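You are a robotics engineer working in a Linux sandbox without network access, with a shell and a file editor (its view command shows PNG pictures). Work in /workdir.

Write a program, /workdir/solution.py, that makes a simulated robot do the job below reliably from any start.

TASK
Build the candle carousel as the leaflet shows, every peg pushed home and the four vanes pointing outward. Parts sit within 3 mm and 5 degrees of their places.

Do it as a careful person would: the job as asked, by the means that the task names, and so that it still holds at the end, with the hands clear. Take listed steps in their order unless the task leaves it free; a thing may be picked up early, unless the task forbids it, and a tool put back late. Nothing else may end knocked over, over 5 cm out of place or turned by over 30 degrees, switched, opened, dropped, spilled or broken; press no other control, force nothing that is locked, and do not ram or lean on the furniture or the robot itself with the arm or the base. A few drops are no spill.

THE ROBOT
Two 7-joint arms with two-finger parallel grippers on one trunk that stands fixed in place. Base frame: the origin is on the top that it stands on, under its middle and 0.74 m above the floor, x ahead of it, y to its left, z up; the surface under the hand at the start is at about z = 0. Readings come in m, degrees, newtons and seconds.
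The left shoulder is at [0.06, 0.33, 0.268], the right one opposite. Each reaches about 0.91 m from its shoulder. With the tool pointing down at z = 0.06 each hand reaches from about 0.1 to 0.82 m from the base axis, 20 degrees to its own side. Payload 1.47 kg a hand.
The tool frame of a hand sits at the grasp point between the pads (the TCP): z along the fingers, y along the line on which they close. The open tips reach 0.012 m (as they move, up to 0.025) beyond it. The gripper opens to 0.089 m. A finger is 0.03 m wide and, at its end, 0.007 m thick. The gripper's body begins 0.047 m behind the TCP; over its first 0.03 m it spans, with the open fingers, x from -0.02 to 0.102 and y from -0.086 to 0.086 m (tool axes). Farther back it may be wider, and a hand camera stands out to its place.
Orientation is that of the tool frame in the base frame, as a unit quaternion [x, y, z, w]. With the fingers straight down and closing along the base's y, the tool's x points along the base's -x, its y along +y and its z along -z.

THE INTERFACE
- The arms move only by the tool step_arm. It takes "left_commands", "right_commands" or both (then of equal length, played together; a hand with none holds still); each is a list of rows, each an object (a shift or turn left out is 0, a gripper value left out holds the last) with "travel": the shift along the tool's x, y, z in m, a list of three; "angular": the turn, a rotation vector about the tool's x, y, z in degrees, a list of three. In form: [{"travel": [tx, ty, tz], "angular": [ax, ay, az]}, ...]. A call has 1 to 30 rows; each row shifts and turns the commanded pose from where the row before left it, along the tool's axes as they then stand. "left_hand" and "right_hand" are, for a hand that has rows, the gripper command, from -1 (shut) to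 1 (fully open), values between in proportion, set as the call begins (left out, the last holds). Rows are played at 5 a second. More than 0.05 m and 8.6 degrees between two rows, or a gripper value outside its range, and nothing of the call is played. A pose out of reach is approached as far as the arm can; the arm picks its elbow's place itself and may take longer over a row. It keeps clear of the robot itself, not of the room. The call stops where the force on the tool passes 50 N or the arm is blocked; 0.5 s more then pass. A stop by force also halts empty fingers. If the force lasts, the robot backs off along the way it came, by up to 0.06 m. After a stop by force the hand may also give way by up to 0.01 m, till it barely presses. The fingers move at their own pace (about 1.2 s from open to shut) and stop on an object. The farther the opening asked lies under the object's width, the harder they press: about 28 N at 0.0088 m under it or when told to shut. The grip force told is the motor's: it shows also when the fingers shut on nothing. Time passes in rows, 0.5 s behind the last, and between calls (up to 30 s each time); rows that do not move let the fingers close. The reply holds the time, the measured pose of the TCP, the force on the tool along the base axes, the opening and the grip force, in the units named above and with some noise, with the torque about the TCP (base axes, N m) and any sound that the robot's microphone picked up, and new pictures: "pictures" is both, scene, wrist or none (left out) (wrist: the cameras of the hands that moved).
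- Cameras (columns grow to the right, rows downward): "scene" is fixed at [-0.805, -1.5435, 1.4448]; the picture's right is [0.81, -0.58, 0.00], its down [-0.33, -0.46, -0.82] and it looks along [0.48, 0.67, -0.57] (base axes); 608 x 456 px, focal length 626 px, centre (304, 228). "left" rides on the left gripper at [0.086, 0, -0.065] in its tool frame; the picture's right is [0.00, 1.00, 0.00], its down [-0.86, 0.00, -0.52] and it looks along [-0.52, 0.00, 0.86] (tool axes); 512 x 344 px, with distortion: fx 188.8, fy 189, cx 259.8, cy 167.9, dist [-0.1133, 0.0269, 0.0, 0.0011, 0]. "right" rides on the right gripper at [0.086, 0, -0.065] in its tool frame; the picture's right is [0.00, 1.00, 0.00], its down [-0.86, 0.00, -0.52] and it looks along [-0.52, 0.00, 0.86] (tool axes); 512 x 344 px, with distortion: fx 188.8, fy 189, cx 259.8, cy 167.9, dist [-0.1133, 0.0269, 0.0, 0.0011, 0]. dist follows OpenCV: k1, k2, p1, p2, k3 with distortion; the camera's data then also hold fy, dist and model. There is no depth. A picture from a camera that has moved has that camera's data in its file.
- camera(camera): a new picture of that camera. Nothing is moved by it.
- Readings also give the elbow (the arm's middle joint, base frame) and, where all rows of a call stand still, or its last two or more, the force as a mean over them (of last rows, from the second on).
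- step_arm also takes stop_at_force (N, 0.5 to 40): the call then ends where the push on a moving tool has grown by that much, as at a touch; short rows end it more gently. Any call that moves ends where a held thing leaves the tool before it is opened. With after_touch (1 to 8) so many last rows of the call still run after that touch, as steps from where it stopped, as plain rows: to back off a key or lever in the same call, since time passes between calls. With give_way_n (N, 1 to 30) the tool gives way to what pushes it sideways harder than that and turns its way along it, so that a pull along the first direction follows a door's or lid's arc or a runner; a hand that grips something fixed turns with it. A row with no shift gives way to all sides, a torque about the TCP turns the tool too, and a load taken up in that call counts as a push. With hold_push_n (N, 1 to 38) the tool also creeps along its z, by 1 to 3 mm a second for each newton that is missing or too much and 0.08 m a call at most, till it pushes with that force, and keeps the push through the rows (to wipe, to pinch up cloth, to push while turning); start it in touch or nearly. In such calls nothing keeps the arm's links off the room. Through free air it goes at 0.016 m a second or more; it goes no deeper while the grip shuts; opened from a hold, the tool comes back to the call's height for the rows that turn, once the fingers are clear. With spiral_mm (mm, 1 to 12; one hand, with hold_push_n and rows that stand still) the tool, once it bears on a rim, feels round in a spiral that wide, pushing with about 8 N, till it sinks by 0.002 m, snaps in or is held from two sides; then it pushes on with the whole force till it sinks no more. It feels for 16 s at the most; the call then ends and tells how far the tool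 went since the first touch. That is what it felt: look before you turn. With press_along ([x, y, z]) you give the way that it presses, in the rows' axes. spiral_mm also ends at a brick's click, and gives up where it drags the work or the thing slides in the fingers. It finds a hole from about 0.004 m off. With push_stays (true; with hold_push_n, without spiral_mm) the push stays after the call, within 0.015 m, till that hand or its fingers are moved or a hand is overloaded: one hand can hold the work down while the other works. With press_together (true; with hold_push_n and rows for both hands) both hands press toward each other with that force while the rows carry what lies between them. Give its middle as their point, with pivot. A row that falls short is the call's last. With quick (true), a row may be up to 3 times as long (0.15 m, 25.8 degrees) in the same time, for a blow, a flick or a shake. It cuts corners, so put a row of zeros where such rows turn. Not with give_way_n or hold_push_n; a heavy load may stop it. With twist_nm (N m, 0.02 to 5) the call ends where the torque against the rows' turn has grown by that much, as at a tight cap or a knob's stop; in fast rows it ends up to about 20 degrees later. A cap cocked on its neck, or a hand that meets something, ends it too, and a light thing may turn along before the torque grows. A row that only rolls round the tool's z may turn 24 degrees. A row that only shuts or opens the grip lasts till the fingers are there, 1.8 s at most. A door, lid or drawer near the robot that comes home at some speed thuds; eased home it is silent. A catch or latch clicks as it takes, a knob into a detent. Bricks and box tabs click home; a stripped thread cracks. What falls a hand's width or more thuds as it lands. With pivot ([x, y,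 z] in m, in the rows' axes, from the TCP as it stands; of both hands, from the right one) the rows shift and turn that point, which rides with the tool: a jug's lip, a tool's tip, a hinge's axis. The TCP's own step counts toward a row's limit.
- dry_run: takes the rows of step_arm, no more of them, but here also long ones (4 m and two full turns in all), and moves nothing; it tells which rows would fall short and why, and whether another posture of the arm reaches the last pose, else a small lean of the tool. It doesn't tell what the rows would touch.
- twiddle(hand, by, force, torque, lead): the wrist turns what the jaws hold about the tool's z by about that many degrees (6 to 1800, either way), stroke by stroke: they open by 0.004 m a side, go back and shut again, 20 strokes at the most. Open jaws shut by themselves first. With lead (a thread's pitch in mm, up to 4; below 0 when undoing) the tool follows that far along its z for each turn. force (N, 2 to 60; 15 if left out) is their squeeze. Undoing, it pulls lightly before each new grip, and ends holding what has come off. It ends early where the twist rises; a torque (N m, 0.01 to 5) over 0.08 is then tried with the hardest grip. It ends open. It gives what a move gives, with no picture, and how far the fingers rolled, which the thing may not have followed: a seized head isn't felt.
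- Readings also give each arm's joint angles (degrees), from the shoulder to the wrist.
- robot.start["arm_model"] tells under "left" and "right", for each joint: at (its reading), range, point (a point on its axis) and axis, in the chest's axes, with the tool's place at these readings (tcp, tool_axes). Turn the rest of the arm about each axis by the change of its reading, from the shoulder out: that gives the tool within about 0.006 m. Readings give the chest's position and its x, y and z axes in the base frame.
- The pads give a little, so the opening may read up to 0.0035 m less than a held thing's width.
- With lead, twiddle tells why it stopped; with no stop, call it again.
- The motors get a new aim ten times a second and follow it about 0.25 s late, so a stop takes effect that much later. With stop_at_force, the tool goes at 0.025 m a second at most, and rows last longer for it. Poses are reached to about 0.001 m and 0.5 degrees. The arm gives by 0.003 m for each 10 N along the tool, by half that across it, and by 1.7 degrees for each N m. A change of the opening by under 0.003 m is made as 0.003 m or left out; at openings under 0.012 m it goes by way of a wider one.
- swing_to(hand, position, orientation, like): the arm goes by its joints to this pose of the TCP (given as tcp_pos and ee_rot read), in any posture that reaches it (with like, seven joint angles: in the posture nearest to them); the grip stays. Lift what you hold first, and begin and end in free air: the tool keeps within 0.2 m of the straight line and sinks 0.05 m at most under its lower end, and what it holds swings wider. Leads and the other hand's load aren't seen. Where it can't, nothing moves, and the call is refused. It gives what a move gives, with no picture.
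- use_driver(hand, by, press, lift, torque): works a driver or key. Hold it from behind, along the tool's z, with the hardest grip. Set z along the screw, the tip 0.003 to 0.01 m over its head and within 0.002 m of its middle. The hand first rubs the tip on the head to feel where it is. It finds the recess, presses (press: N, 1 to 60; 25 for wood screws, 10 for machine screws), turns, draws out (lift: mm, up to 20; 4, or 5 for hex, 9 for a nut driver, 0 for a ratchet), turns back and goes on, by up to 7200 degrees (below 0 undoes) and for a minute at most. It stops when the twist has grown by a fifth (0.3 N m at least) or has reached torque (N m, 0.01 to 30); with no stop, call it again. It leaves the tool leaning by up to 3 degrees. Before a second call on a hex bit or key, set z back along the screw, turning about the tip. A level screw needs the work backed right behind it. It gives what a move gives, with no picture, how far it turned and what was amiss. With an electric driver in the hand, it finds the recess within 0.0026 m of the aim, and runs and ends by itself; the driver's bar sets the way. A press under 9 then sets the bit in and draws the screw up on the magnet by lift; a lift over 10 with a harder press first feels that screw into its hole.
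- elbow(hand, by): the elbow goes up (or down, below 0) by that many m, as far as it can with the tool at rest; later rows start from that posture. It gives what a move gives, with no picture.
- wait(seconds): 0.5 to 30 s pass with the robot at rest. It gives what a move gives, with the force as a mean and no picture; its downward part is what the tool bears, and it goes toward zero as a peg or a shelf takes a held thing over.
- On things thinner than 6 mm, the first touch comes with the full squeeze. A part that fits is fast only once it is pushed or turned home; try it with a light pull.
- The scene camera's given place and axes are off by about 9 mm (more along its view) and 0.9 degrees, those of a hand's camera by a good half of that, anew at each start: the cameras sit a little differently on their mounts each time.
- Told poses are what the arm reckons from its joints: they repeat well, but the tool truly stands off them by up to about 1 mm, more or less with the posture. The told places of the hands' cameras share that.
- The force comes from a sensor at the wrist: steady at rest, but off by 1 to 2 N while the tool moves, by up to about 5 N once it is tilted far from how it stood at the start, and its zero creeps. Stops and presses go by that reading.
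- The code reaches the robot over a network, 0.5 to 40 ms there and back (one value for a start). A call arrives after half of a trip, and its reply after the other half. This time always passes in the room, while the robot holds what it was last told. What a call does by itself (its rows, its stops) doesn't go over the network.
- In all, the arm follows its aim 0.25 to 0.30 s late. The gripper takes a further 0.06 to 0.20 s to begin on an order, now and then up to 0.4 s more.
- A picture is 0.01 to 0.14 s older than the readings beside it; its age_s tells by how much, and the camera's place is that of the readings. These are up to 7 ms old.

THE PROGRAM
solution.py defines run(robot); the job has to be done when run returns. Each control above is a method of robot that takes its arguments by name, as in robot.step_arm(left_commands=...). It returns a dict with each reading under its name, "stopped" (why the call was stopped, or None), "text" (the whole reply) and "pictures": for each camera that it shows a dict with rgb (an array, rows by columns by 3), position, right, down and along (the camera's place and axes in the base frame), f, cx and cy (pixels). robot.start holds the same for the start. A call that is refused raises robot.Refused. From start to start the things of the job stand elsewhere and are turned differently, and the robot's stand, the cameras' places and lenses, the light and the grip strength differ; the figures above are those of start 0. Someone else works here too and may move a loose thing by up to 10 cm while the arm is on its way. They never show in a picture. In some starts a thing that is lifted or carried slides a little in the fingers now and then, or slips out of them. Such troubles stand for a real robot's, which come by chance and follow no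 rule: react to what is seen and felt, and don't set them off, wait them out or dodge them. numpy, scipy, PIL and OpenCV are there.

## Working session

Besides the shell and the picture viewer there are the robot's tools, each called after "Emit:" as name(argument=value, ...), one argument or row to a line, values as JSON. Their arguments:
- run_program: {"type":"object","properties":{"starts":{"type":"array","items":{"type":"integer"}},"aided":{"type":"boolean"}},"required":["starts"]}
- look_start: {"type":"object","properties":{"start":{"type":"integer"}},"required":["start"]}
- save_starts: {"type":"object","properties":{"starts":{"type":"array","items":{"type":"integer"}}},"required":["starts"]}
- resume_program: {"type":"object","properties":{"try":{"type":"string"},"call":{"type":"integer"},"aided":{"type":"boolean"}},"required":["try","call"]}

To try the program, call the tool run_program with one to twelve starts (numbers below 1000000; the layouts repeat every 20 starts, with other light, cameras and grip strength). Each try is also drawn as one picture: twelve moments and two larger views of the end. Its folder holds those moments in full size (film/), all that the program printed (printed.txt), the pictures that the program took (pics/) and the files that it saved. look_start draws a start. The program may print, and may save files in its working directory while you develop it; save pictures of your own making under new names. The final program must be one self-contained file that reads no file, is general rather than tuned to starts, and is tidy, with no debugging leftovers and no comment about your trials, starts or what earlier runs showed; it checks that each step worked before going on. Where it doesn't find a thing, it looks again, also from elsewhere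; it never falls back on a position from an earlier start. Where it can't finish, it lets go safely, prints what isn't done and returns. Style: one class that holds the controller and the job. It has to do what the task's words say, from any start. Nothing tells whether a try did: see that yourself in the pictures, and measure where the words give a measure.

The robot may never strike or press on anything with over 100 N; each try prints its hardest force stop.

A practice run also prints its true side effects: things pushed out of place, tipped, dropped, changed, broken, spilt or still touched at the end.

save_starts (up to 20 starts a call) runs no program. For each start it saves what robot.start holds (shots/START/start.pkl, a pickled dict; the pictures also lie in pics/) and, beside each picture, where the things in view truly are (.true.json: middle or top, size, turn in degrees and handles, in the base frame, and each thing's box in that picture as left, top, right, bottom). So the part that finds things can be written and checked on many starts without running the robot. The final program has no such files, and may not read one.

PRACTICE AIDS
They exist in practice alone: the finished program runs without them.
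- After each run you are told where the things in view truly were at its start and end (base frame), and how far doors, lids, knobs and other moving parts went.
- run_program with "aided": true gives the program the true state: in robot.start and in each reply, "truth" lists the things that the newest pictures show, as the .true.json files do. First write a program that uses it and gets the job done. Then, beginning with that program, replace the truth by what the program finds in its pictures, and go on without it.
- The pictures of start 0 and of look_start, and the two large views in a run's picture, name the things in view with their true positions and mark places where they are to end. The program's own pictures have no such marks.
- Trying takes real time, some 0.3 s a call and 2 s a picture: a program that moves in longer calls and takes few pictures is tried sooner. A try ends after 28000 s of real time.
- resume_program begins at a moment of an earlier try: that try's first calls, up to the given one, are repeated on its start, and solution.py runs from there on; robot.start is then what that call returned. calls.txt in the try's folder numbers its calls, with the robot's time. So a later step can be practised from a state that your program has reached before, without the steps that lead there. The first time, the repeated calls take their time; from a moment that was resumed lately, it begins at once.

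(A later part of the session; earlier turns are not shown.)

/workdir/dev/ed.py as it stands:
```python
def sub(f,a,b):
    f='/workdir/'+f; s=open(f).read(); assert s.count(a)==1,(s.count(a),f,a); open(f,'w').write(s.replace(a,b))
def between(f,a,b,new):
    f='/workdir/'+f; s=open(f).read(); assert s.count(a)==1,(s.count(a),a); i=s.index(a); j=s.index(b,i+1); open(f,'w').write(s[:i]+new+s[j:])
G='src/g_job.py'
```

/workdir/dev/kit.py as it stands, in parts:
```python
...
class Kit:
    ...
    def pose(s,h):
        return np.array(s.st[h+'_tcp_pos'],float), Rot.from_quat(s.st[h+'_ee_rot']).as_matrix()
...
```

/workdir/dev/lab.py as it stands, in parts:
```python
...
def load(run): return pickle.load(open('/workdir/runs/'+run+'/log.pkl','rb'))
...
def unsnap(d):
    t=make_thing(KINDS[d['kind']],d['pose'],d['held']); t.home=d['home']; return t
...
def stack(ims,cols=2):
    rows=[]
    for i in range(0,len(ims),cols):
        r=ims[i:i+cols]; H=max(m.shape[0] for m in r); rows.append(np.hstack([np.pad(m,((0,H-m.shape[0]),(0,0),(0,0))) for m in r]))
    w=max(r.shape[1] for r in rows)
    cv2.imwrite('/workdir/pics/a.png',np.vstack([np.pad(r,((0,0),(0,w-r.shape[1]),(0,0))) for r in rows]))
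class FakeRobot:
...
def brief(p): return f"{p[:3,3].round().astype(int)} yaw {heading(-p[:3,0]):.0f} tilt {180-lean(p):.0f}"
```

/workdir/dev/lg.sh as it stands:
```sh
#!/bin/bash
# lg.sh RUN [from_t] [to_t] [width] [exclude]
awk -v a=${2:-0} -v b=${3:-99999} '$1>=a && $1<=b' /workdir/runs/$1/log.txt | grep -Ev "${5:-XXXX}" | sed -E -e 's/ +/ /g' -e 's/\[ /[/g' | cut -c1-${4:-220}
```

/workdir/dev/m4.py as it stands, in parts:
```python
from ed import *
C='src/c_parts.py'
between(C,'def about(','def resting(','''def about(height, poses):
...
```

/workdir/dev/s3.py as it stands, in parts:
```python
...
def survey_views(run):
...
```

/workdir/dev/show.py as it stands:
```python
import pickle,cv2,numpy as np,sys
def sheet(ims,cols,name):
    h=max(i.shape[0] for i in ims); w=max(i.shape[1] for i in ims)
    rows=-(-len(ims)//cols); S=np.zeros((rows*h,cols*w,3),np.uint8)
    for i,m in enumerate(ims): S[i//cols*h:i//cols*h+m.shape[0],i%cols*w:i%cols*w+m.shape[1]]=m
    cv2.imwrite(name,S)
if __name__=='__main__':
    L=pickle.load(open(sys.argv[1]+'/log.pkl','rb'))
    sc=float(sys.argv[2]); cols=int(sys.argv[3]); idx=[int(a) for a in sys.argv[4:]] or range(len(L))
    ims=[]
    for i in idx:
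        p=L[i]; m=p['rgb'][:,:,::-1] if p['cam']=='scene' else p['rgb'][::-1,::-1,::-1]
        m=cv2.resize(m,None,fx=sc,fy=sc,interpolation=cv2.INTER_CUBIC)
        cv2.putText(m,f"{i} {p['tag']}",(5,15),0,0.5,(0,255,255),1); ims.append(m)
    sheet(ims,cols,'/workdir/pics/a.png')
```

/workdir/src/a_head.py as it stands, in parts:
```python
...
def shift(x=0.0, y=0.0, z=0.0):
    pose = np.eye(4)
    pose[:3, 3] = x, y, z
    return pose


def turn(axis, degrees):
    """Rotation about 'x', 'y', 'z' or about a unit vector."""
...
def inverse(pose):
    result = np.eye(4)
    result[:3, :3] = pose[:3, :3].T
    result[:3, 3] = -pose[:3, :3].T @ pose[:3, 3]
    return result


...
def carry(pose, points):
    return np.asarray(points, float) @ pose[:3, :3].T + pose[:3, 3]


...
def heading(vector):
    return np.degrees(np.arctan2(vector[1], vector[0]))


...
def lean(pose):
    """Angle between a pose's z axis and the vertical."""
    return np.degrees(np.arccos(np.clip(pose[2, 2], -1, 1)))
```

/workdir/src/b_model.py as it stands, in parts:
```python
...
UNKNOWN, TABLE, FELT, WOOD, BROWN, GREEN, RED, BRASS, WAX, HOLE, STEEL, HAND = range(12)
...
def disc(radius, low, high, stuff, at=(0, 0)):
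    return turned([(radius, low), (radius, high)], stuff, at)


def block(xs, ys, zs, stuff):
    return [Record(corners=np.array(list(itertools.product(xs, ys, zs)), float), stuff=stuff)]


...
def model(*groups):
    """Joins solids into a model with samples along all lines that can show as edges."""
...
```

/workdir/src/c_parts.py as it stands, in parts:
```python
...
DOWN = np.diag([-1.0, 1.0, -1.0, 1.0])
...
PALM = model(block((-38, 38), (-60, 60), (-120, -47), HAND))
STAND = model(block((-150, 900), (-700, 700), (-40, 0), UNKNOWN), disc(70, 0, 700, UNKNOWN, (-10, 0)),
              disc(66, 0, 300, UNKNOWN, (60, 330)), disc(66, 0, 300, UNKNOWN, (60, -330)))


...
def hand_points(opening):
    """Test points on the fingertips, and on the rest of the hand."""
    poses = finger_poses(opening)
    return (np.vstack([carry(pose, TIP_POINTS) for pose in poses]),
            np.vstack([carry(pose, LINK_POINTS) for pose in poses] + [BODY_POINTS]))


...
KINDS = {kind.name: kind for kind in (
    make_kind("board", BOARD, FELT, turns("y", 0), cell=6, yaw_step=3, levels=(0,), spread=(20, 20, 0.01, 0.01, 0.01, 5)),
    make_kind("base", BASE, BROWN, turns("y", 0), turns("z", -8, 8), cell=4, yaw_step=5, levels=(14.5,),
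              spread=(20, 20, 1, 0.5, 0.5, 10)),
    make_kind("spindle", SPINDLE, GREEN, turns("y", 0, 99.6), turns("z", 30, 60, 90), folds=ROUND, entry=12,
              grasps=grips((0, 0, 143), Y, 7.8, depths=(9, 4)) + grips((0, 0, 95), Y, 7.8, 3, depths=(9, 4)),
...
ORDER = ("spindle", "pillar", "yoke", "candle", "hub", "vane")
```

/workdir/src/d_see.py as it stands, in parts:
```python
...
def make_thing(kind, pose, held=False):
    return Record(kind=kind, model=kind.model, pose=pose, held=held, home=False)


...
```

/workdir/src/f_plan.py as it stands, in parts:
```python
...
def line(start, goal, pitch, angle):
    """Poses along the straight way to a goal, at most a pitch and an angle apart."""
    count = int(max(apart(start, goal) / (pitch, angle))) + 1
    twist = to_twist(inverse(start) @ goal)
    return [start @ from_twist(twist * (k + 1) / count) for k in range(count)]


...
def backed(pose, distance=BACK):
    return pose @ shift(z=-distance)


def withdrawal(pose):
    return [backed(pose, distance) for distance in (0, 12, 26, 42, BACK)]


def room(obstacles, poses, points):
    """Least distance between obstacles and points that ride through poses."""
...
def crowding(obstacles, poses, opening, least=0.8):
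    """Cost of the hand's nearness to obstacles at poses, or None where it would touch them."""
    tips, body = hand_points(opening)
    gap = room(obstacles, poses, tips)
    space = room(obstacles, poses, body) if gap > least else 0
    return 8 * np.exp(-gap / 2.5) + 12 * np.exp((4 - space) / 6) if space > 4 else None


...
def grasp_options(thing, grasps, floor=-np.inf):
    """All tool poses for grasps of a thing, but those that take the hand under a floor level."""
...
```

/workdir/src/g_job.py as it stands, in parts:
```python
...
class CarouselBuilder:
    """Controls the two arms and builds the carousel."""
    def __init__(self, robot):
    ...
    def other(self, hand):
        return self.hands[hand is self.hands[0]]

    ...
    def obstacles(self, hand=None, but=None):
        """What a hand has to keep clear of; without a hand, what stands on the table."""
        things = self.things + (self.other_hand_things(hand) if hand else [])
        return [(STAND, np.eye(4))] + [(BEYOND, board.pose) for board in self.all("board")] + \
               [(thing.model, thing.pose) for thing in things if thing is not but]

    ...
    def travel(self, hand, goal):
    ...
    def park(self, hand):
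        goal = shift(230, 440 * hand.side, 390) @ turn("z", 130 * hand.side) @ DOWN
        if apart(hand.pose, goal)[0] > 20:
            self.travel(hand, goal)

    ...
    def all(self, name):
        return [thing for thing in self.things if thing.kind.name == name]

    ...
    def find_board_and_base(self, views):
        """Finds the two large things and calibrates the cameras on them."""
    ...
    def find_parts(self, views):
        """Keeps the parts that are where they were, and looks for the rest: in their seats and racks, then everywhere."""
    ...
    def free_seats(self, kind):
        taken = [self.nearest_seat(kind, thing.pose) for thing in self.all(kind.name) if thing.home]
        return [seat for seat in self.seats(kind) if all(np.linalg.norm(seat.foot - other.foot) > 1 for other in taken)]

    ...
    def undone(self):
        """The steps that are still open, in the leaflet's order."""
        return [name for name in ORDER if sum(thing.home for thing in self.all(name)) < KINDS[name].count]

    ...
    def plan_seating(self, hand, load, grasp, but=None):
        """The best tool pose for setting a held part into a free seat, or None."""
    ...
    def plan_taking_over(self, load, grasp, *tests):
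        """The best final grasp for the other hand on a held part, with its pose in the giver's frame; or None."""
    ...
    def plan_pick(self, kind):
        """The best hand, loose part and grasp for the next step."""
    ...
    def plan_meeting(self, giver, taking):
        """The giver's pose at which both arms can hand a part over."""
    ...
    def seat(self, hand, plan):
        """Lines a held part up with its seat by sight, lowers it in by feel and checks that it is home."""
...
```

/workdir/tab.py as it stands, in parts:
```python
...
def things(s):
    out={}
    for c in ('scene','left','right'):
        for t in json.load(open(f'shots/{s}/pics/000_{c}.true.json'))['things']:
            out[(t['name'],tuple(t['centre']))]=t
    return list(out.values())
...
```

```bash
cd /workdir; bash dev/lg.sh 020_start7 700 1100 330 "      " | tail -42; cat dev/v.py
```

```text
 882.6 100.8 hub [276 12 193] yaw -168 tilt 1.5 err [-0.1 -0.2 0.5] true -168/1.0 sc 0.70 n 741 c 0.83 HOME
 882.6 100.8 vane [288 -48 203] yaw -78 tilt 3.9 err [-0.1 0.2 1.0] true -78/3.0 sc 0.69 n 602 c 0.92 HOME
 882.6 100.8 vane [216 -1 203] yaw -168 tilt 3.3 err [0.2 0.1 0.9] true -168/3.0 sc 0.70 n 654 c 0.93 HOME
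 882.6 100.8 == pick vane call 620
 899.7 101.3 plan None dry 106
 899.7 101.3 !! pick RuntimeError('no vane is in sight that a hand can take')
 899.7 101.3 survey
 907.2 101.3 look 60 left [295 170 270] yaw 0 tilt 15
 912.5 101.4 look 61 left [299 67 270] yaw 90 tilt 15
 916.9 101.4 look 62 left [262 199 270] yaw -180 tilt 15
 922.3 101.5 look 63 left [329 163 270] yaw -90 tilt 15
 936.8 101.6 look 64 right [296 -171 270] yaw 0 tilt 15
 941.2 101.6 look 65 right [301 -67 271] yaw -90 tilt 15
 945.6 101.7 look 66 right [264 -201 270] yaw -180 tilt 15
 951.0 101.7 look 67 right [330 -165 270] yaw 90 tilt 15
 951.0 112.5 mounts [4.4 3.5 6.1 -0.2 0.4 -0.2] [-3.9 7.2 6.0 -0.4 0.3 -0.1]
 951.0 112.5 board [340 24 14] yaw -0 tilt 0.0 err [0.1 -0.7 -0.0] true -90/0.0 sc 0.84 n 6406 c -1.00 
 951.0 112.5 base [276 12 28] yaw 145 tilt 0.5 err [-0.0 -0.9 0.1] true -35/0.0 sc 0.65 n 1718 c 0.79 
 951.0 112.5 vane [325 -204 27] yaw -90 tilt 6.2 err [-0.1 -0.7 -0.1] true -90/6.0 sc 0.92 n 311 c 0.91 
 951.0 112.5 vane [202 -210 15] yaw -63 tilt 13.5 err [-0.4 -0.2 0.3] true -63/15.0 sc 0.84 n 277 c 0.91 
 951.0 112.5 spindle [276 12 118] yaw -6 tilt 0.6 err [-0.2 -1.3 0.4] true -126/0.0 sc 0.72 n 686 c 0.87 HOME
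 951.0 112.5 pillar [235 41 98] yaw -140 tilt 0.1 err [-0.2 -0.4 0.4] true 130/0.0 sc 0.77 n 260 c 0.94 HOME
 951.0 112.5 pillar [317 -17 98] yaw -5 tilt 0.2 err [-0.2 -1.1 0.3] true -98/0.0 sc 0.77 n 271 c 0.92 HOME
 951.0 112.5 yoke [276 12 162] yaw -35 tilt 0.5 err [0.0 -0.8 0.8] true 145/0.0 sc 0.80 n 828 c 0.94 HOME
 951.0 112.5 candle [210 -6 67] yaw -65 tilt 0.2 err [-0.6 -0.6 0.6] true -156/0.0 sc 0.72 n 115 c 0.90 HOME
 951.0 112.5 candle [270 80 67] yaw 130 tilt 0.1 err [0.2 -0.1 1.0] true 40/0.0 sc 0.87 n 110 c 0.89 HOME
 951.0 112.5 candle [342 30 67] yaw 115 tilt 0.2 err [-0.1 -0.4 0.9] true 22/0.0 sc 0.80 n 151 c 0.84 HOME
 951.0 112.5 candle [282 -56 67] yaw -95 tilt 0.4 err [0.3 -0.8 1.1] true 174/0.0 sc 0.82 n 103 c 0.82 HOME
 951.0 112.5 hub [276 12 194] yaw -168 tilt 0.8 err [-0.2 -0.1 0.8] true -168/1.0 sc 0.77 n 1073 c 0.83 HOME
 951.0 112.5 vane [288 -48 203] yaw -78 tilt 3.0 err [-0.2 0.1 1.4] true -78/3.0 sc 0.76 n 695 c 0.92 HOME
 951.0 112.5 vane [216 -1 203] yaw -168 tilt 3.4 err [0.1 0.2 1.0] true -168/3.0 sc 0.76 n 907 c 0.93 HOME
 951.0 112.5 == pick vane call 647
 969.4 112.9 plan ('right', '[325 -176 58] yaw -90 tilt 36', 'site', [11.0, 0.0, 6.0], 'w', 12, 30, 'cost 24.1') dry 109
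 979.5 113.0 look 68 right [326 -213 106] yaw -90 tilt 36
 988.0 113.4 took w 12.0 F [-0.6 -0.5 0.5]
 991.6 113.4 == deliver right call 664
 992.3 113.4 look 69 right [325 -177 119] yaw -90 tilt 37
 992.3 114.0 load vane [325 -205 90] yaw -90 tilt 6.2 err [-0.3 -1.9 2.1] true -90/6.0 sc 0.77 n 12 c 0.90 moved [0.8 0.0 -1.3 0.0 -0.7 -0.0]
 992.3 114.1 seat [305 18 232] yaw 12 tilt 30 cost 12.4
1001.6 114.2 look 70 right [305 17 258] yaw 12 tilt 30
1001.6 115.2 !! sight_load RuntimeError('the vane is not seen in the fingers')
1010.6 115.2 end calls 673 views 71
# python3 v.py RUN k[:x0,y0,x1,y1][+] ... ; raw + overlay (+: after the job's fits)
from lab import *
V=runviews(sys.argv[1]); ims=[]; os.system('rm -f /workdir/pics/a.png')
for a in sys.argv[2:]:
    after=a.endswith('+'); a=a.rstrip('+')
    k,_,b=a.partition(':'); j,h,v=getjob(V,int(k)); box=tuple(map(int,b.split(','))) if b else None
    L=[h.load] if h.load else []
    if after:
        if L: j.sight_load(h,v)
        j.sight_carousel(v,L)
    s=1.25 if box is None else min(640/(box[2]-box[0]),480/(box[3]-box[1]))
    ims.append(overlay(v,[],s,box)); ims.append(overlay(v,j.things+L,s,box))
stack(ims)
```

```bash
cd /workdir/dev; timeout 100 python3 v.py 020_start7 69:170,60,350,260 70:170,60,350,260
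```

```text
(no output)
```

View /workdir/pics/a.png

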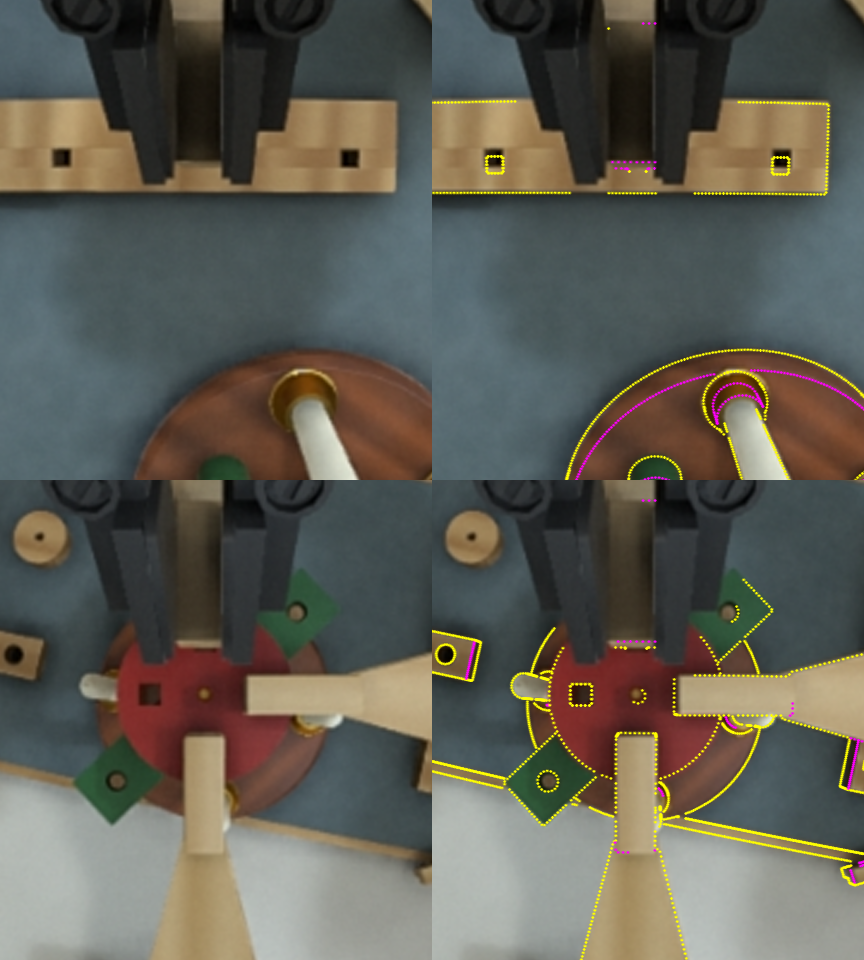

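```bash
cd /workdir/dev; cat s3.py; python3 - <<'EOF'
import glob,pickle
for f in sorted(glob.glob('/workdir/runs/*/views.pkl')):
    V,M=pickle.load(open(f,'rb')); print(f.split('/')[-2],len(V),len(M),end=' | ')
EOF
```

```text
# the job's first survey, offline
from lab import *
import lab
def survey_views(run):
    j=CarouselBuilder.__new__(CarouselBuilder); j.note=lambda r:None; CarouselBuilder.__init__(j,Record(start=None)); views=[]
    if os.path.exists(f'/workdir/runs/{run}/log.pkl'):
        L=load(run)[:8]
        for p in L:
            T=shift(*1000*np.array(p['position'])); T[:3,:3]=np.array([p['right'],p['down'],p['along']]).T
            v=make_view(p['rgb'],(p['f'],p['fy'],p['cx'],p['cy'],*p['dist']),rigid(T)@inverse(MOUNT),j.hands[p['cam']=='right'],89); v.rgb=p['rgb']; views.append(v)
    else:
        L=runviews(run)[:8]
        for d in L:
            rgb=cv2.imdecode(d['png'],1); v=make_view(rgb,d['lens'],d['tool'],j.hands[d['hand']],d['opening']); v.rgb=rgb; views.append(v)
    return j,views,[x for d in L for x in d['truth'] or [] if 'centre' in x]
if __name__=='__main__':
  verbose=sys.argv[1]=='-v'
  for run in sys.argv[1+verbose:]:
    j,views,TR=survey_views(run); t0=time.time()
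    j.find_board_and_base(views); t1=time.time()
    if verbose:
        _tp=lab.try_pose
        def tp(*a,**k):
            t=_tp(*a,**k); print('%.1f'%(time.time()-t1),'g',heading(a[3][:3,0]).round(),lean(a[3]).round(),versus(t,TR),'c %.2f m %.0f'%(t.colour,t.merit)); return t
        lab.try_pose=tp
    j.find_parts(views)
    print('==',run,'t %.0f %.0f'%(t1-t0,time.time()-t1),'missing',[n for n in ORDER if j.missing(KINDS[n])],'min sc %.2f c %.2f'%(min(t.score for t in j.things),min(t.colour for t in j.things[1:])),flush=True)
    for t in j.things[1:]:
        c=carry(t.pose,MID[t.kind.name]); e=min([np.linalg.norm(c-1000*np.array(x['centre'])) for x in TR if NAMES.get(x['name'])==t.kind.name] or [99])
        if e>3.5 or t.score<.55 or t.kind.name=='vane' and lean(t.pose)>5: print('   ',versus(t,TR),'c %.2f'%t.colour,flush=True)
014_start15 21 5 | 014_start3 23 5 | 015_start15 3 0 | 016_start10 68 26 | 016_start15 72 26 | 016_start3 43 13 | 016_start7 67 26 | 017_start7 22 2 | 018_start7 0 0 | 019_start7 0 0 | 020_start1 52 17 | 020_start5 74 27 | 020_start7 71 26 | 
```

```bash
cd /workdir/dev; ls ../runs | tr '\n' ' '; cat > s4.py <<'EOF'
# store first surveys as states
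from s3 import *
out=pickle.load(open('states.pkl','rb')) if os.path.exists('states.pkl') else {}
for run in sys.argv[1:]:
    k=int(run.split('start')[1])%20
    j,views,TR=survey_views(run); j.find_board_and_base(views); j.find_parts(views)
    out[k]=[dict(kind=t.kind.name,pose=t.pose,held=False,home=t.home) for t in j.things]; print(k,len(out[k]),flush=True)
    pickle.dump(out,open('states.pkl','wb'))
EOF
```

```text
002_start1 003_start1 004_start9 005_start5 006_start5 007_start5 008_start5 009_start5 010_start5 011_start0 012_start100 012_start103 012_start104 012_start106 012_start108 012_start109 012_start112 012_start113 012_start114 012_start117 013_start1 014_start15 014_start3 015_start15 016_start10 016_start15 016_start3 016_start7 017_start7 018_start7 019_start7 020_start1 020_start5 020_start7 
```

```bash
cd /workdir/dev; timeout 560 python3 s4.py 012_start100 012_start103 012_start104 012_start106 012_start108 012_start109 012_start112 012_start113 012_start114 012_start117 020_start1 020_start5 020_start7 016_start10 016_start15 | tr '\n' ';'
```

```text
0 15;3 15;4 15;6 15;8 15;9 15;12 15;13 15;14 15;17 15;1 15;5 15;7 15;10 15;15 15;
```

```bash
cd /workdir/dev; cat > /tmp/e.py <<'EOF'
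import sys; sys.path.insert(0,'/workdir/dev')
from ed import *
sub('src/c_parts.py','''STAND = model(block((-150, 900), (-700, 700), (-40, 0), UNKNOWN), disc(70, 0, 700, UNKNOWN, (-10, 0)),
              disc(66, 0, 300, UNKNOWN, (60, 330)), disc(66, 0, 300, UNKNOWN, (60, -330)))''',
'''STAND = model(block((-150, 900), (-700, 700), (-40, 0), UNKNOWN),
              disc(62, 0, 108, UNKNOWN), disc(32, 108, 800, UNKNOWN, (-10, 0)),
              disc(66, 0, 300, UNKNOWN, (60, 330)), disc(66, 0, 300, UNKNOWN, (60, -330)))''')
EOF
python3 /tmp/e.py
cat > sim.py <<'EOF'
# planning only: the whole job from stored first surveys
from lab import *
import lab
S=pickle.load(open('states.pkl','rb')); verbose='-v' in sys.argv
def tl(p): return '%.0f'%(180-lean(p))
for k in [int(a) for a in sys.argv[1:] if a!='-v'] or sorted(S):
    j=CarouselBuilder.__new__(CarouselBuilder); j.note=lambda r:None; CarouselBuilder.__init__(j,FakeRobot())
    j.things=[unsnap(x) for x in S[k]]; out=[]; t0=time.process_time()
    def move(h,pose): h.pose=h.told=pose
    def play(h,poses,rest=1,**kw):
        if len(poses): move(h,poses[-1])
    j.play=play
    for h in j.hands: h.roll=0; h.opening=89; move(h,shift(230, 440 * h.side, 390) @ turn("z", 130 * h.side) @ DOWN)
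    try:
      while j.undone():
        kind=KINDS[j.undone()[0]]
        for h in j.hands: j.park(h)
        p=j.plan_pick(kind)
        if p is None: out.append('NO PLAN '+kind.name); break
        h=p.hand; s=f"{kind.name[:2]}{h.name[0].upper()}{tl(p.pose)}"
        if verbose: print(kind.name,h.name,brief(p.pose),p.grasp.site,p.opening,'%.1f'%p.cost)
        h.opening=p.opening; j.travel(h,backed(p.pose))
        j.things=[t for t in j.things if t is not p.thing]; h.load=make_thing(kind,inverse(p.pose)@p.thing.pose,True); h.grasp=p.grasp; h.opening=p.grasp.width
        move(h,shift(z=60)@p.pose)
        st=j.plan_seating(h,h.load,h.grasp)
        if not st:
            tk=j.plan_taking_over(h.load,h.grasp); m=tk and j.plan_meeting(h,tk)
            if not m: out.append(s+' NO MEETING'); break
            j.travel(h,m.pose); g=h; h=j.other(g); h.opening=tk.opening; j.travel(h,backed(m.pose@tk.pose)); move(h,m.pose@tk.pose)
            h.load=make_thing(kind,inverse(tk.pose)@g.load.pose,True); h.grasp=tk.grasp; h.opening=h.grasp.width; g.load=None; move(g,backed(g.pose)); j.park(g); s+='>H%.0f'%m.cost
            st=j.plan_seating(h,h.load,h.grasp)
            if not st: out.append(s+' NO SEAT'); break
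        if verbose: print('   seat',brief(st.pose),'%.1f'%st.cost)
        j.travel(h,shift(z=kind.entry+kind.hover)@st.pose@shift(y=kind.aside))
        t=make_thing(kind,st.pose@h.load.pose); t.home=True; j.things.append(t); h.load=None; move(h,backed(st.pose)); h.opening=89 if crowding(j.obstacles(h),[h.pose],89,6) is not None else 25
        out.append(s+'/%s:%.0f'%(tl(st.pose),p.cost))
    except RuntimeError as e: out.append(repr(e))
    print(k,' '.join(out),'cpu %.0f'%(time.process_time()-t0),flush=True)
EOF
(timeout 570 python3 sim.py 0 1 3 4 5 6 7 8 > /tmp/a.txt 2>&1 &  timeout 570 python3 sim.py 9 10 12 13 14 15 17 > /tmp/b.txt 2>&1; wait); cat /tmp/a.txt /tmp/b.txt
```

```text
0 spL0/0:3 piL15/15:2 piL0/0:3 yoL1/0:6 caL14/15:3 caL15/15:3 caL16/15:3 caR15/15:4 huR1/0:6 vaR3/0:9 vaR3/0:10 vaR3/0:10 NO PLAN vane cpu 80
1 spL0/0:3 piL0/0:3 piL15/15:3 yoL1/0:6 caL15/15:3 caL15/15:3 caL15/15:4 NO PLAN candle cpu 89
3 spL0/0:3 piL15/15:2 piL0/0:3 yoL0/0:6 caL15/15:3 caL15/15:3 caL15/15:3 caR15/15:4 huR1/0:5 vaR3/0:9 vaR3/0:9 vaR3/0:11 NO PLAN vane cpu 86
4 spL0/0:3 piL15/15:2 piL15/15:3 yoL3/0:7 caL15/15:3 caL15/15:3 caL16/15:4 caL15/15:5 huR1/0:5 vaR3/0:9 vaR2/0:10 vaL41>H17/0:27 NO PLAN vane cpu 68
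5 spL0/0:3 piL15/15:2 piL15/15:3 yoL1/0:6 caL15/15:3 caL15/15:3 caL15/15:3 caL15/15:5 huR1/0:6 vaR3/0:9 vaR3/0:9 vaR2/0:11 vaR20>H28/0:31 cpu 74
6 spL0/0:3 piL15/15:2 piL0/0:3 yoL0/0:6 caL15/15:3 caL15/15:3 caL15/15:3 caR15/15:4 huR1/0:6 vaR3/0:9 vaR3/0:10 vaR3/0:11 NO PLAN vane cpu 92
7 spL0/0:3 piL15/15:2 piL15/15:3 yoL0/0:6 caL15/15:3 caL14/15:3 caL14/15:3 caL15/15:3 huR1/0:6 vaR3/0:9 vaR3/0:9 vaR3/0:11 NO PLAN vane cpu 51
9 spL0/0:4 piL15/15:2 piL0/0:3 yoL0/0:5 caL15/15:3 caL14/15:3 caL15/15:3 caL15/15:5 huR16/15:7 vaR3/0:9 vaR3/0:10 vaR32/0:23 NO PLAN vane cpu 63
10 spL0/0:3 piL15/15:2 piL15/15:3 yoL0/0:6 caL15/15:3 caL16/15:3 caL16/15:3 caL15/15:5 huR1/0:6 vaR3/0:9 vaR3/0:10 vaR3/0:10 NO PLAN vane cpu 65
12 spL0/0:3 piL15/15:2 piL15/15:3 yoL1/0:11 caL16/15:3 caL15/15:3 caL15/15:3 caL15/15:5 huR1/0:6 vaR3/0:9 vaR3/0:10 vaR39>H16 NO SEAT cpu 71
13 spL0/0:3 piL15/15:2 piL15/15:2 yoL2/0:6 caL15/15:3 caL15/15:3 caL15/15:3 caL15/15:4 huL1/0:8 vaR3/0:9 vaR3/0:10 vaR26/0:18 vaL6/0:20 cpu 59
14 spL0/0:3 piL15/15:2 piL0/0:3 yoL2/0:18 caL15/15:3 caL15/15:3 caL15/15:3 caR15/15:4 huR1/0:6 vaR3/0:9 vaR21/15:9 vaR2/0:12 vaR44>H18/0:46 cpu 84
15 spL0/0:3 piL15/15:2 piL15/15:3 yoL0/0:6 caL15/15:3 caL15/15:3 caL15/15:3 caL15/15:5 huR1/0:7 vaR3/0:9 vaR2/0:10 vaR2/0:11 NO PLAN vane cpu 73
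17 spL0/0:4 piL15/15:2 piL0/0:4 yoL1/0:6 caL14/15:3 caL15/15:3 caL15/15:4 caR15/15:7 huR1/0:6 vaR3/0:10 vaR33/30:25 vaR49>H17 NO SEAT cpu 91
```

```bash
cd /workdir/dev; python3 - <<'EOF'
s=open('sim.py').read()
s=s.replace("if p is None: out.append('NO PLAN '+kind.name); break","if p is None: out.append('NO PLAN '+kind.name); pickle.dump([dict(kind=t.kind.name,pose=t.pose,held=False,home=t.home) for t in j.things],open(f'/tmp/dead{k}.pkl','wb')); break")
s=s.replace("j.things=[unsnap(x) for x in S[k]]; out=[]; t0=time.process_time()","""j.things=[unsnap(x) for x in S[k]]; out=[]; t0=time.process_time()
    if '-vanes' in sys.argv:
        for n in ORDER[:-1]:
            for t in j.all(n): t.pose=j.free_seats(t.kind)[0].pose; t.home=True""")
s=s.replace("if a!='-v']","if a[0]!='-']")
open('sim.py','w').write(s)
EOF
timeout 300 python3 sim.py -vanes 10 3 7 0 15 4; timeout 200 python3 sim.py 1
cat > q5.py <<'EOF'
from lab import *
import lab
for k in map(int,sys.argv[1:]):
    j=CarouselBuilder.__new__(CarouselBuilder); j.note=lambda r:None; CarouselBuilder.__init__(j,FakeRobot())
    j.things=[unsnap(x) for x in pickle.load(open(f'/tmp/dead{k}.pkl','rb'))]
    kind=KINDS[j.undone()[0]]; seat=j.free_seats(kind)[0]; names=['stand','beyond']+[t.kind.name for t in j.things]
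    print(k,'seat',seat.foot.round(),heading(seat.pose[:3,0]).round())
    for g in [g for g in kind.grasps if g.final and g.cost<1]:
      for sym in kind.symmetries[::3]:
        pose=seat.pose@sym@g.pose
        if lean(g.pose@DOWN)>31: continue
        hover = shift(z=kind.entry + kind.hover) @ pose
        way = withdrawal(pose) + line(pose, hover, 15, 10)
        tips,body=hand_points(g.width+8)
        r=[(n,round(room([o],way,tips),1),round(room([o],way,body),1)) for n,o in zip(names,j.obstacles())]
        print('  ',brief(pose),[(n,float(a),float(b)) for n,a,b in r if a<1 or b<6])
EOF
timeout 100 python3 q5.py 10 | head -30; timeout 100 python3 q5.py 1 | awk 'NR%3==1' | head -30
```

```text
10 vaR3/0:9 vaR3/0:10 vaR3/0:10 NO PLAN vane cpu 1
3 vaR3/0:9 vaR3/0:9 vaR3/0:11 NO PLAN vane cpu 1
7 vaR3/0:9 vaR3/0:9 vaR3/0:11 NO PLAN vane cpu 1
0 vaR3/0:9 vaR3/0:10 vaR3/0:10 NO PLAN vane cpu 1
15 vaR3/0:9 vaR2/0:10 vaR2/0:11 NO PLAN vane cpu 2
4 vaR3/0:9 vaR2/0:10 vaL41>H17/0:27 NO PLAN vane cpu 2
1 spL0/0:3 piL0/0:3 piL15/15:3 yoL1/0:6 caL15/15:3 caL15/15:3 caL15/15:4 NO PLAN candle cpu 86
10 seat [338.  37. 203.] 45.0
   [346  45 230] yaw 45 tilt 0 []
   [350  49 230] yaw 45 tilt 15 []
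   [354  53 227] yaw 45 tilt 30 []
   [339  37 227] yaw 45 tilt 30 [('hub', -4.9, 24.5), ('vane', 13.7, -0.2)]
   [342  41 230] yaw 45 tilt 15 [('hub', -1.5, 30.0)]
1 seat [172. -13.  29.] -73.0
   [172 -13 101] yaw 17 tilt 0 [('yoke', 24.6, 2.1)]
   [172 -13 101] yaw 152 tilt 0 [('spindle', 30.0, -1.2), ('pillar', 15.5, -0.3), ('yoke', 11.5, -7.7)]
   [172 -13 101] yaw 107 tilt 0 [('spindle', 20.6, 2.2), ('pillar', 19.1, -5.2), ('yoke', 15.1, -7.7)]
   [172 -13 101] yaw -118 tilt 0 [('pillar', 18.8, 0.2), ('yoke', 11.5, -7.7)]
   [172 -13 101] yaw 17 tilt 0 [('yoke', 24.6, 2.1)]
   [176 -15 101] yaw -28 tilt 15 [('spindle', 23.5, -2.0), ('pillar', 8.2, -3.7), ('yoke', -3.8, -7.9)]
   [171  -9 101] yaw 107 tilt 15 [('pillar', 19.1, -5.7), ('yoke', 15.1, -7.7)]
   [170 -17 101] yaw -118 tilt 15 [('yoke', 16.5, -2.1)]
   [176 -11 101] yaw -163 tilt 15 [('spindle', 18.0, -3.1), ('pillar', 9.9, -0.8), ('yoke', 1.7, -5.9)]
   [168 -11 101] yaw -28 tilt 15 [('stand', 30.0, 4.8), ('yoke', 16.5, 2.9)]
   [175 -21  99] yaw -73 tilt 30 [('spindle', 15.8, -3.5), ('pillar', 30.0, -0.1), ('pillar', 19.3, 1.2), ('yoke', 15.1, -8.0)]
   [176  -5  99] yaw 62 tilt 30 [('pillar', -0.5, -6.1), ('yoke', -6.0, -8.0)]
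   [164 -15  99] yaw -163 tilt 30 [('stand', 30.0, -14.4)]
   [180 -17  99] yaw 152 tilt 30 [('spindle', 2.7, -3.3), ('pillar', 8.2, -4.5), ('yoke', -8.0, -7.9), ('candle', 30.0, 2.8)]
   [170  -5  99] yaw -73 tilt 30 [('pillar', 19.1, -4.4), ('yoke', 15.1, -6.6)]
   [168 -20  99] yaw 62 tilt 30 [('yoke', 20.1, 4.6)]
   [164 -15  99] yaw 17 tilt 30 [('stand', 30.0, -14.4)]
   [180 -17  99] yaw 152 tilt 30 [('spindle', 2.7, -3.3), ('pillar', 8.2, -4.5), ('yoke', -8.0, -7.9), ('candle', 30.0, 2.8)]
   [170  -5  99] yaw 107 tilt 30 [('pillar', 19.1, -4.4), ('yoke', 15.1, -6.6)]
   [168 -20  99] yaw -118 tilt 30 [('yoke', 20.1, 4.6)]
   [180 -10  99] yaw 17 tilt 30 [('spindle', 14.9, -3.4), ('pillar', -3.0, -5.3), ('yoke', -7.0, -7.8)]
   [168 -11 101] yaw -28 tilt 15 [('stand', 30.0, 4.8), ('yoke', 16.5, 2.9)]
   [173 -17 101] yaw 107 tilt 15 [('spindle', 18.2, -3.8), ('pillar', 19.1, -4.3), ('yoke', 15.1, -7.9)]
   [174  -9 101] yaw -118 tilt 15 [('pillar', 2.1, -5.2), ('yoke', -3.8, -7.9)]
   [168 -14 101] yaw -163 tilt 15 [('stand', 30.0, 2.2), ('pillar', 27.7, -1.7), ('yoke', 28.0, -5.2)]
   [176 -15 101] yaw -28 tilt 15 [('spindle', 23.5, -2.0), ('pillar', 8.2, -3.7), ('yoke', -3.8, -7.9)]
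```

```bash
cd /workdir/dev; cat > q4.py <<'EOF'
from lab import *
ims=[]
for k in range(20):
    im=cv2.imread(f'/workdir/shots/{k}/pics/000_scene.png'); c=json.load(open(f'/workdir/shots/{k}/pics/000_scene.json'))
    R=np.array([c['right'],c['down'],c['along']]); P=np.array(c['position'])*1000
    def pr(p):
        q=R@(np.array(p)-P); return (np.array([c['cx'],c['cy']])+c['f']*q[:2]/q[2]+.5) if q[2]>0 else np.array([-999,-999])
    a,b=pr((0,0,0)),pr((0,0,450))
    if not all(0<p[0]<im.shape[1] and 0<p[1]<im.shape[0] for p in (a,b)): continue
    print(k,P.round())
    s=min(4,380/abs(a[1]-b[1]+1e-3)); m=cv2.resize(im,None,fx=s,fy=s,interpolation=cv2.INTER_CUBIC)
    for z in range(0,701,100):
        for x in range(-150,51,50): cv2.circle(m,tuple(np.int32(pr((x,0,z))*s)),2,(0,0,255) if x==0 else (0,255,0),-1)
    cx,cy=np.int32((a+b)/2*s); m=np.pad(m,((400,400),(400,400),(0,0)))[cy+100:cy+650,cx+250:cx+550]; ims.append(m)
stack(ims[:10],5)
EOF
timeout 100 python3 q4.py
```

```text
0 [ -805. -1544.  1445.]
1 [-90. 356. 909.]
2 [-204. 1000.  777.]
3 [-237.  379.  838.]
4 [ -92.    0. 1156.]
5 [-169.  458.  849.]
6 [ -80.  161. 1013.]
7 [-130.  378.  906.]
8 [ 27. 457. 895.]
9 [-121.   60. 1020.]
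10 [-189.  401.  856.]
11 [  -3.   27. 1049.]
12 [-101.    5. 1019.]
13 [ -47.  -82. 1018.]
14 [-173.  354.  877.]
15 [-44. 406. 909.]
16 [ 103. -763.  618.]
17 [ -62. -242. 1003.]
18 [-166.  349.  898.]
19 [-90. -80. 978.]
```

View /workdir/pics/a.png

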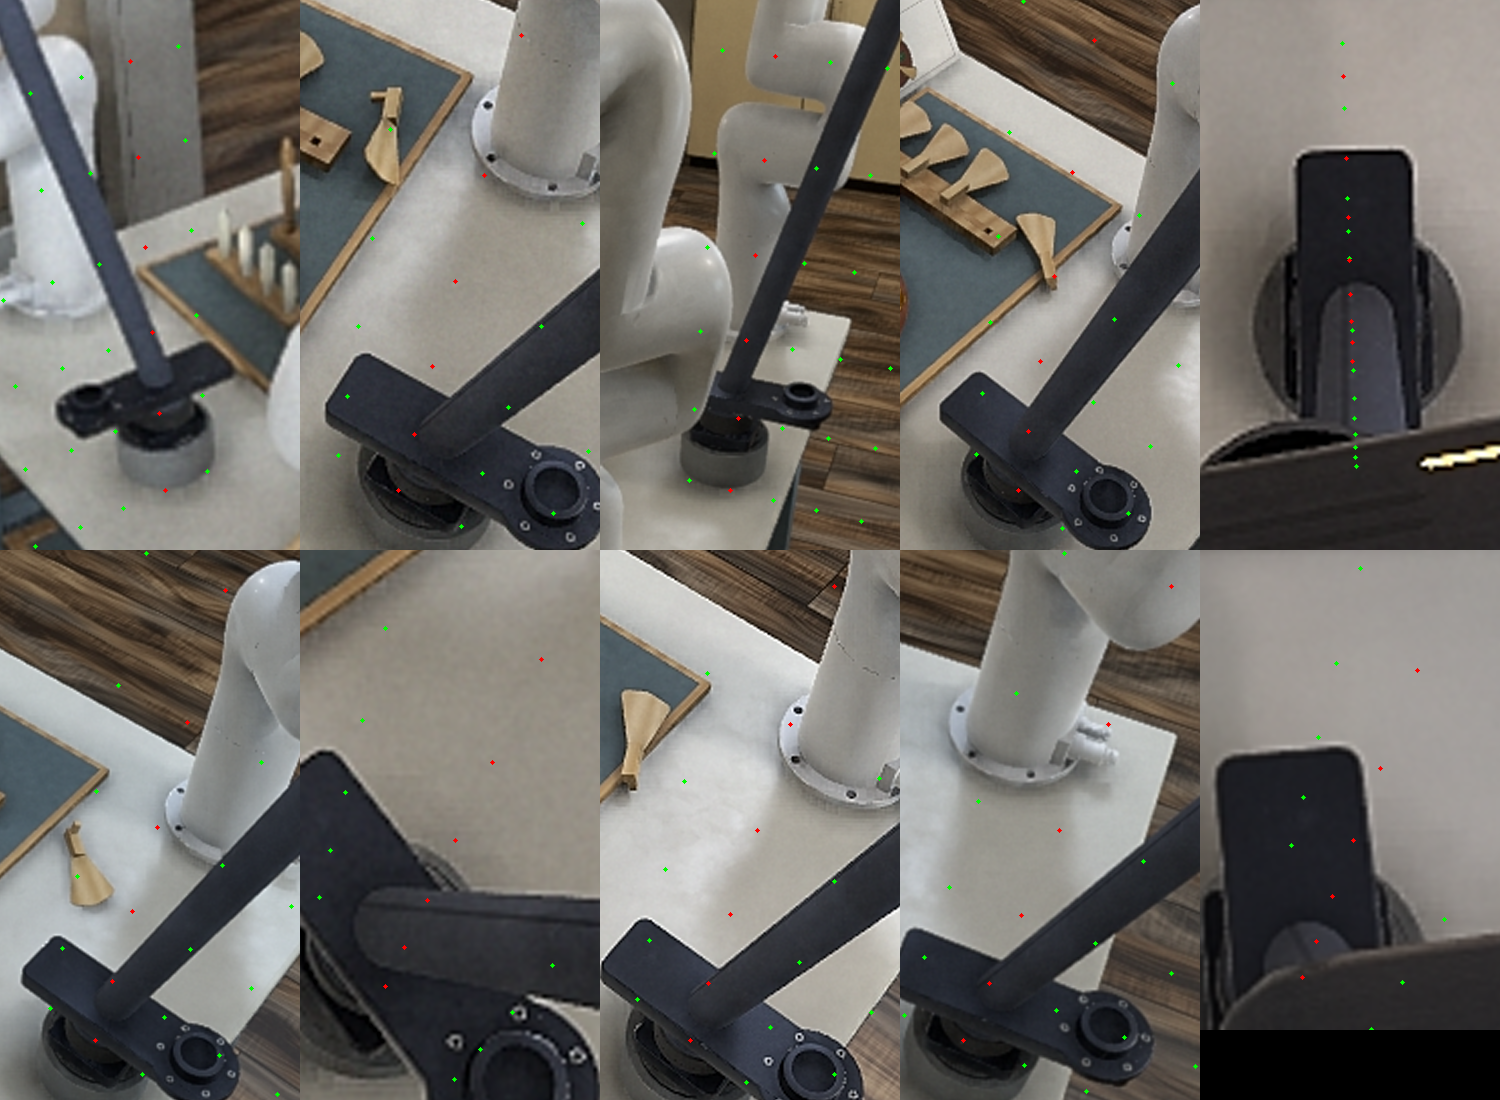

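```bash
cd /workdir/dev; cat > /tmp/e.py <<'EOF'
import sys; sys.path.insert(0,'/workdir/dev')
from ed import *
between('src/c_parts.py','STAND = model(','def finger_reach','''

def leaning(xs, ys, low, top, slope):
    """A block whose top is shifted along x."""
    return [Record(stuff=UNKNOWN, corners=np.array(
        [(x + slope * (z - low), y, z) for x, y, z in itertools.product(xs, ys, (low, top))], float))]


# The table, the mast and the arms' feet; and, in the board's frame, the room left for what stands behind it.
STAND = model(block((-150, 900), (-700, 700), (-40, 0), UNKNOWN), disc(55, 0, 75, UNKNOWN),
              block((-120, 75), (-32, 32), (70, 118), UNKNOWN), leaning((-25, 25), (-25, 25), 110, 800, -0.24),
              disc(66, 0, 300, UNKNOWN, (60, 330)), disc(66, 0, 300, UNKNOWN, (60, -330)))
BEYOND = model(leaning((155, 400), (-450, 80), 0, 275, 0.36), leaning((180, 400), (80, 400), 0, 110, 0.36))


''')
EOF
python3 /tmp/e.py
cat > q6.py <<'EOF'
from lab import *
import lab
for k in map(int,sys.argv[1:]):
    j=CarouselBuilder.__new__(CarouselBuilder); j.note=lambda r:None; CarouselBuilder.__init__(j,FakeRobot())
    j.things=[unsnap(x) for x in pickle.load(open(f'/tmp/dead{k}.pkl','rb'))]
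    kind=KINDS[j.undone()[0]]
    for t in [t for t in j.all(kind.name) if not t.home]:
      names=['stand','beyond']+[x.kind.name for x in j.things if x is not t]+['self']
      print(k,t.pose[:3,3].round(),'axis',t.pose[:3,0],'up',t.pose[:3,2])
      floor = carry(t.pose, t.model.points)[:, 2].min()
      for g,poses in grasp_options(t,[g for g in kind.grasps if g.final],floor-5):
        for pose in poses:
          tips,body=hand_points(g.width+8); way=withdrawal(pose)
          r=[(n,round(room([o],way,tips),1),round(room([o],way,body),1)) for n,o in zip(names,j.obstacles(but=t)+[(t.model,t.pose)])]
          print('  ',brief(pose),'g %.0f c %.1f'%(lean(g.pose@DOWN),g.cost),[(n,float(a),float(b)) for n,a,b in r if a<1 or b<6])
EOF
timeout 100 python3 q6.py 10 3 | head -50
```

```text
10 [ 182. -135.   14.] axis [ 0.5  -0.86 -0.01] up [0.2  0.1  0.97]
   [ 193 -142   41] yaw -60 tilt 13 g 0 c 0.0 [('board', 0.4, 16.6), ('vane', 30.0, 2.8)]
   [ 188 -133   41] yaw -60 tilt 13 g 0 c 1.5 [('board', 0.5, 16.8), ('vane', 30.0, 0.2)]
   [ 198 -150   40] yaw -60 tilt 13 g 0 c 3.0 [('board', 0.2, 16.4), ('self', 0.9, 21.3)]
   [ 195 -146   40] yaw -63 tilt 20 g 15 c 0.0 [('board', -3.4, 10.6)]
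   [ 191 -138   42] yaw -63 tilt 20 g 15 c 1.5 [('board', -0.7, 13.4)]
   [ 200 -155   37] yaw -63 tilt 20 g 15 c 3.0 [('board', -5.9, 7.9), ('self', 0.6, 14.8)]
   [ 197 -151   38] yaw -67 tilt 33 g 30 c 0.0 [('board', -5.9, 7.4)]
   [ 194 -143   43] yaw -67 tilt 33 g 30 c 1.5 [('board', -1.7, 11.0)]
   [ 201 -159   33] yaw -67 tilt 33 g 30 c 3.0 [('stand', 0.3, 24.9), ('board', -5.9, 2.4), ('self', -0.5, 5.7)]
   [ 199 -155   34] yaw -73 tilt 47 g 45 c 0.0 [('board', -5.9, -3.1), ('self', 0.8, 2.9)]
   [ 197 -148   41] yaw -73 tilt 47 g 45 c 1.5 [('board', -2.3, 3.9)]
   [ 201 -162   27] yaw -73 tilt 47 g 45 c 3.0 [('stand', -4.3, 13.9), ('board', -5.9, -6.4), ('self', -0.4, -0.2)]
   [ 200 -159   30] yaw -82 tilt 62 g 60 c 0.0 [('board', -5.9, -7.5), ('self', -0.5, -0.4)]
   [ 199 -154   38] yaw -82 tilt 62 g 60 c 1.5 [('board', -2.4, -5.7), ('self', 2.8, 3.4)]
   [ 200 -158   34] yaw -101 tilt 76 g 75 c 1.5 [('stand', 9.8, -1.4), ('board', -2.2, -7.2), ('self', -0.7, -0.5)]
   [ 189 -135   41] yaw -47 tilt 46 g 45 c 3.0 [('stand', 9.7, 0.3), ('board', -2.2, 16.7)]
   [ 187 -133   38] yaw -53 tilt 32 g 30 c 0.0 [('board', -5.0, 18.8), ('vane', 30.0, 1.3)]
   [ 181 -126   33] yaw -53 tilt 32 g 30 c 1.5 [('stand', 0.9, 20.4), ('board', -5.2, 14.0), ('vane', 30.0, 5.4)]
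   [ 192 -140   43] yaw -53 tilt 32 g 30 c 3.0 [('board', -1.6, 23.0), ('vane', 30.0, 1.5)]
   [ 190 -137   40] yaw -56 tilt 19 g 15 c 0.0 [('board', -3.0, 20.4), ('vane', 30.0, 0.3)]
   [ 184 -129   38] yaw -56 tilt 19 g 15 c 1.5 [('board', -3.2, 23.8), ('vane', 30.0, 0.5)]
   [ 195 -145   42] yaw -56 tilt 19 g 15 c 3.0 [('board', -0.6, 19.9), ('vane', 30.0, -0.3), ('self', 0.8, 23.5)]
3 [ 127. -212.   15.] axis [ 0.77 -0.64 -0.02] up [0.18 0.19 0.97]
   [ 141 -214   41] yaw -40 tilt 15 g 0 c 0.0 [('board', 0.3, 15.6)]
   [ 133 -208   41] yaw -40 tilt 15 g 0 c 1.5 [('board', 0.5, 21.1)]
   [ 148 -221   41] yaw -40 tilt 15 g 0 c 3.0 [('board', 0.1, 15.4), ('self', 0.9, 21.3)]
   [ 145 -218   40] yaw -44 tilt 22 g 15 c 0.0 [('board', -3.4, 10.2)]
   [ 138 -211   43] yaw -44 tilt 22 g 15 c 1.5 [('board', -0.7, 17.1)]
   [ 152 -225   38] yaw -44 tilt 22 g 15 c 3.0 [('board', -5.9, 6.9), ('self', 0.6, 14.8)]
   [ 148 -222   38] yaw -48 tilt 34 g 30 c 0.0 [('board', -6.0, 5.8)]
   [ 143 -215   43] yaw -48 tilt 34 g 30 c 1.5 [('board', -1.7, 10.8)]
   [ 154 -228   33] yaw -48 tilt 34 g 30 c 3.0 [('stand', 0.3, 23.9), ('board', -6.0, 0.8), ('self', -0.5, 5.7)]
   [ 151 -225   35] yaw -55 tilt 48 g 45 c 0.0 [('board', -5.9, -4.7), ('self', 0.8, 2.9)]
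   [ 147 -219   42] yaw -55 tilt 48 g 45 c 1.5 [('board', -2.2, 2.3)]
   [ 155 -231   28] yaw -55 tilt 48 g 45 c 3.0 [('stand', -4.2, 13.1), ('board', -5.9, -7.1), ('self', -0.4, -0.2)]
   [ 153 -228   30] yaw -65 tilt 62 g 60 c 0.0 [('board', -6.0, -7.5), ('self', -0.5, -0.4)]
   [ 151 -224   39] yaw -65 tilt 62 g 60 c 1.5 [('board', -2.4, -7.2), ('self', 2.8, 3.4)]
   [ 153 -227   35] yaw -86 tilt 77 g 75 c 1.5 [('stand', 9.8, -1.9), ('beyond', 30.0, 5.1), ('board', -2.2, -7.2), ('self', -0.7, -0.5)]
   [ 135 -209   42] yaw -26 tilt 46 g 45 c 3.0 [('stand', 9.8, -21.6), ('board', -2.2, 16.1)]
   [ 132 -208   38] yaw -31 tilt 32 g 30 c 0.0 [('board', -2.3, 18.2)]
   [ 124 -204   34] yaw -31 tilt 32 g 30 c 1.5 [('board', -3.0, 13.6)]
   [ 140 -213   43] yaw -31 tilt 32 g 30 c 3.0 [('board', -1.5, 22.8)]
   [ 136 -211   40] yaw -36 tilt 20 g 15 c 0.0 [('board', -1.0, 21.4)]
   [ 128 -205   38] yaw -36 tilt 20 g 15 c 1.5 [('board', -1.3, 23.3)]
   [ 144 -217   43] yaw -36 tilt 20 g 15 c 3.0 [('board', -0.5, 20.0), ('self', 0.8, 23.5)]
```

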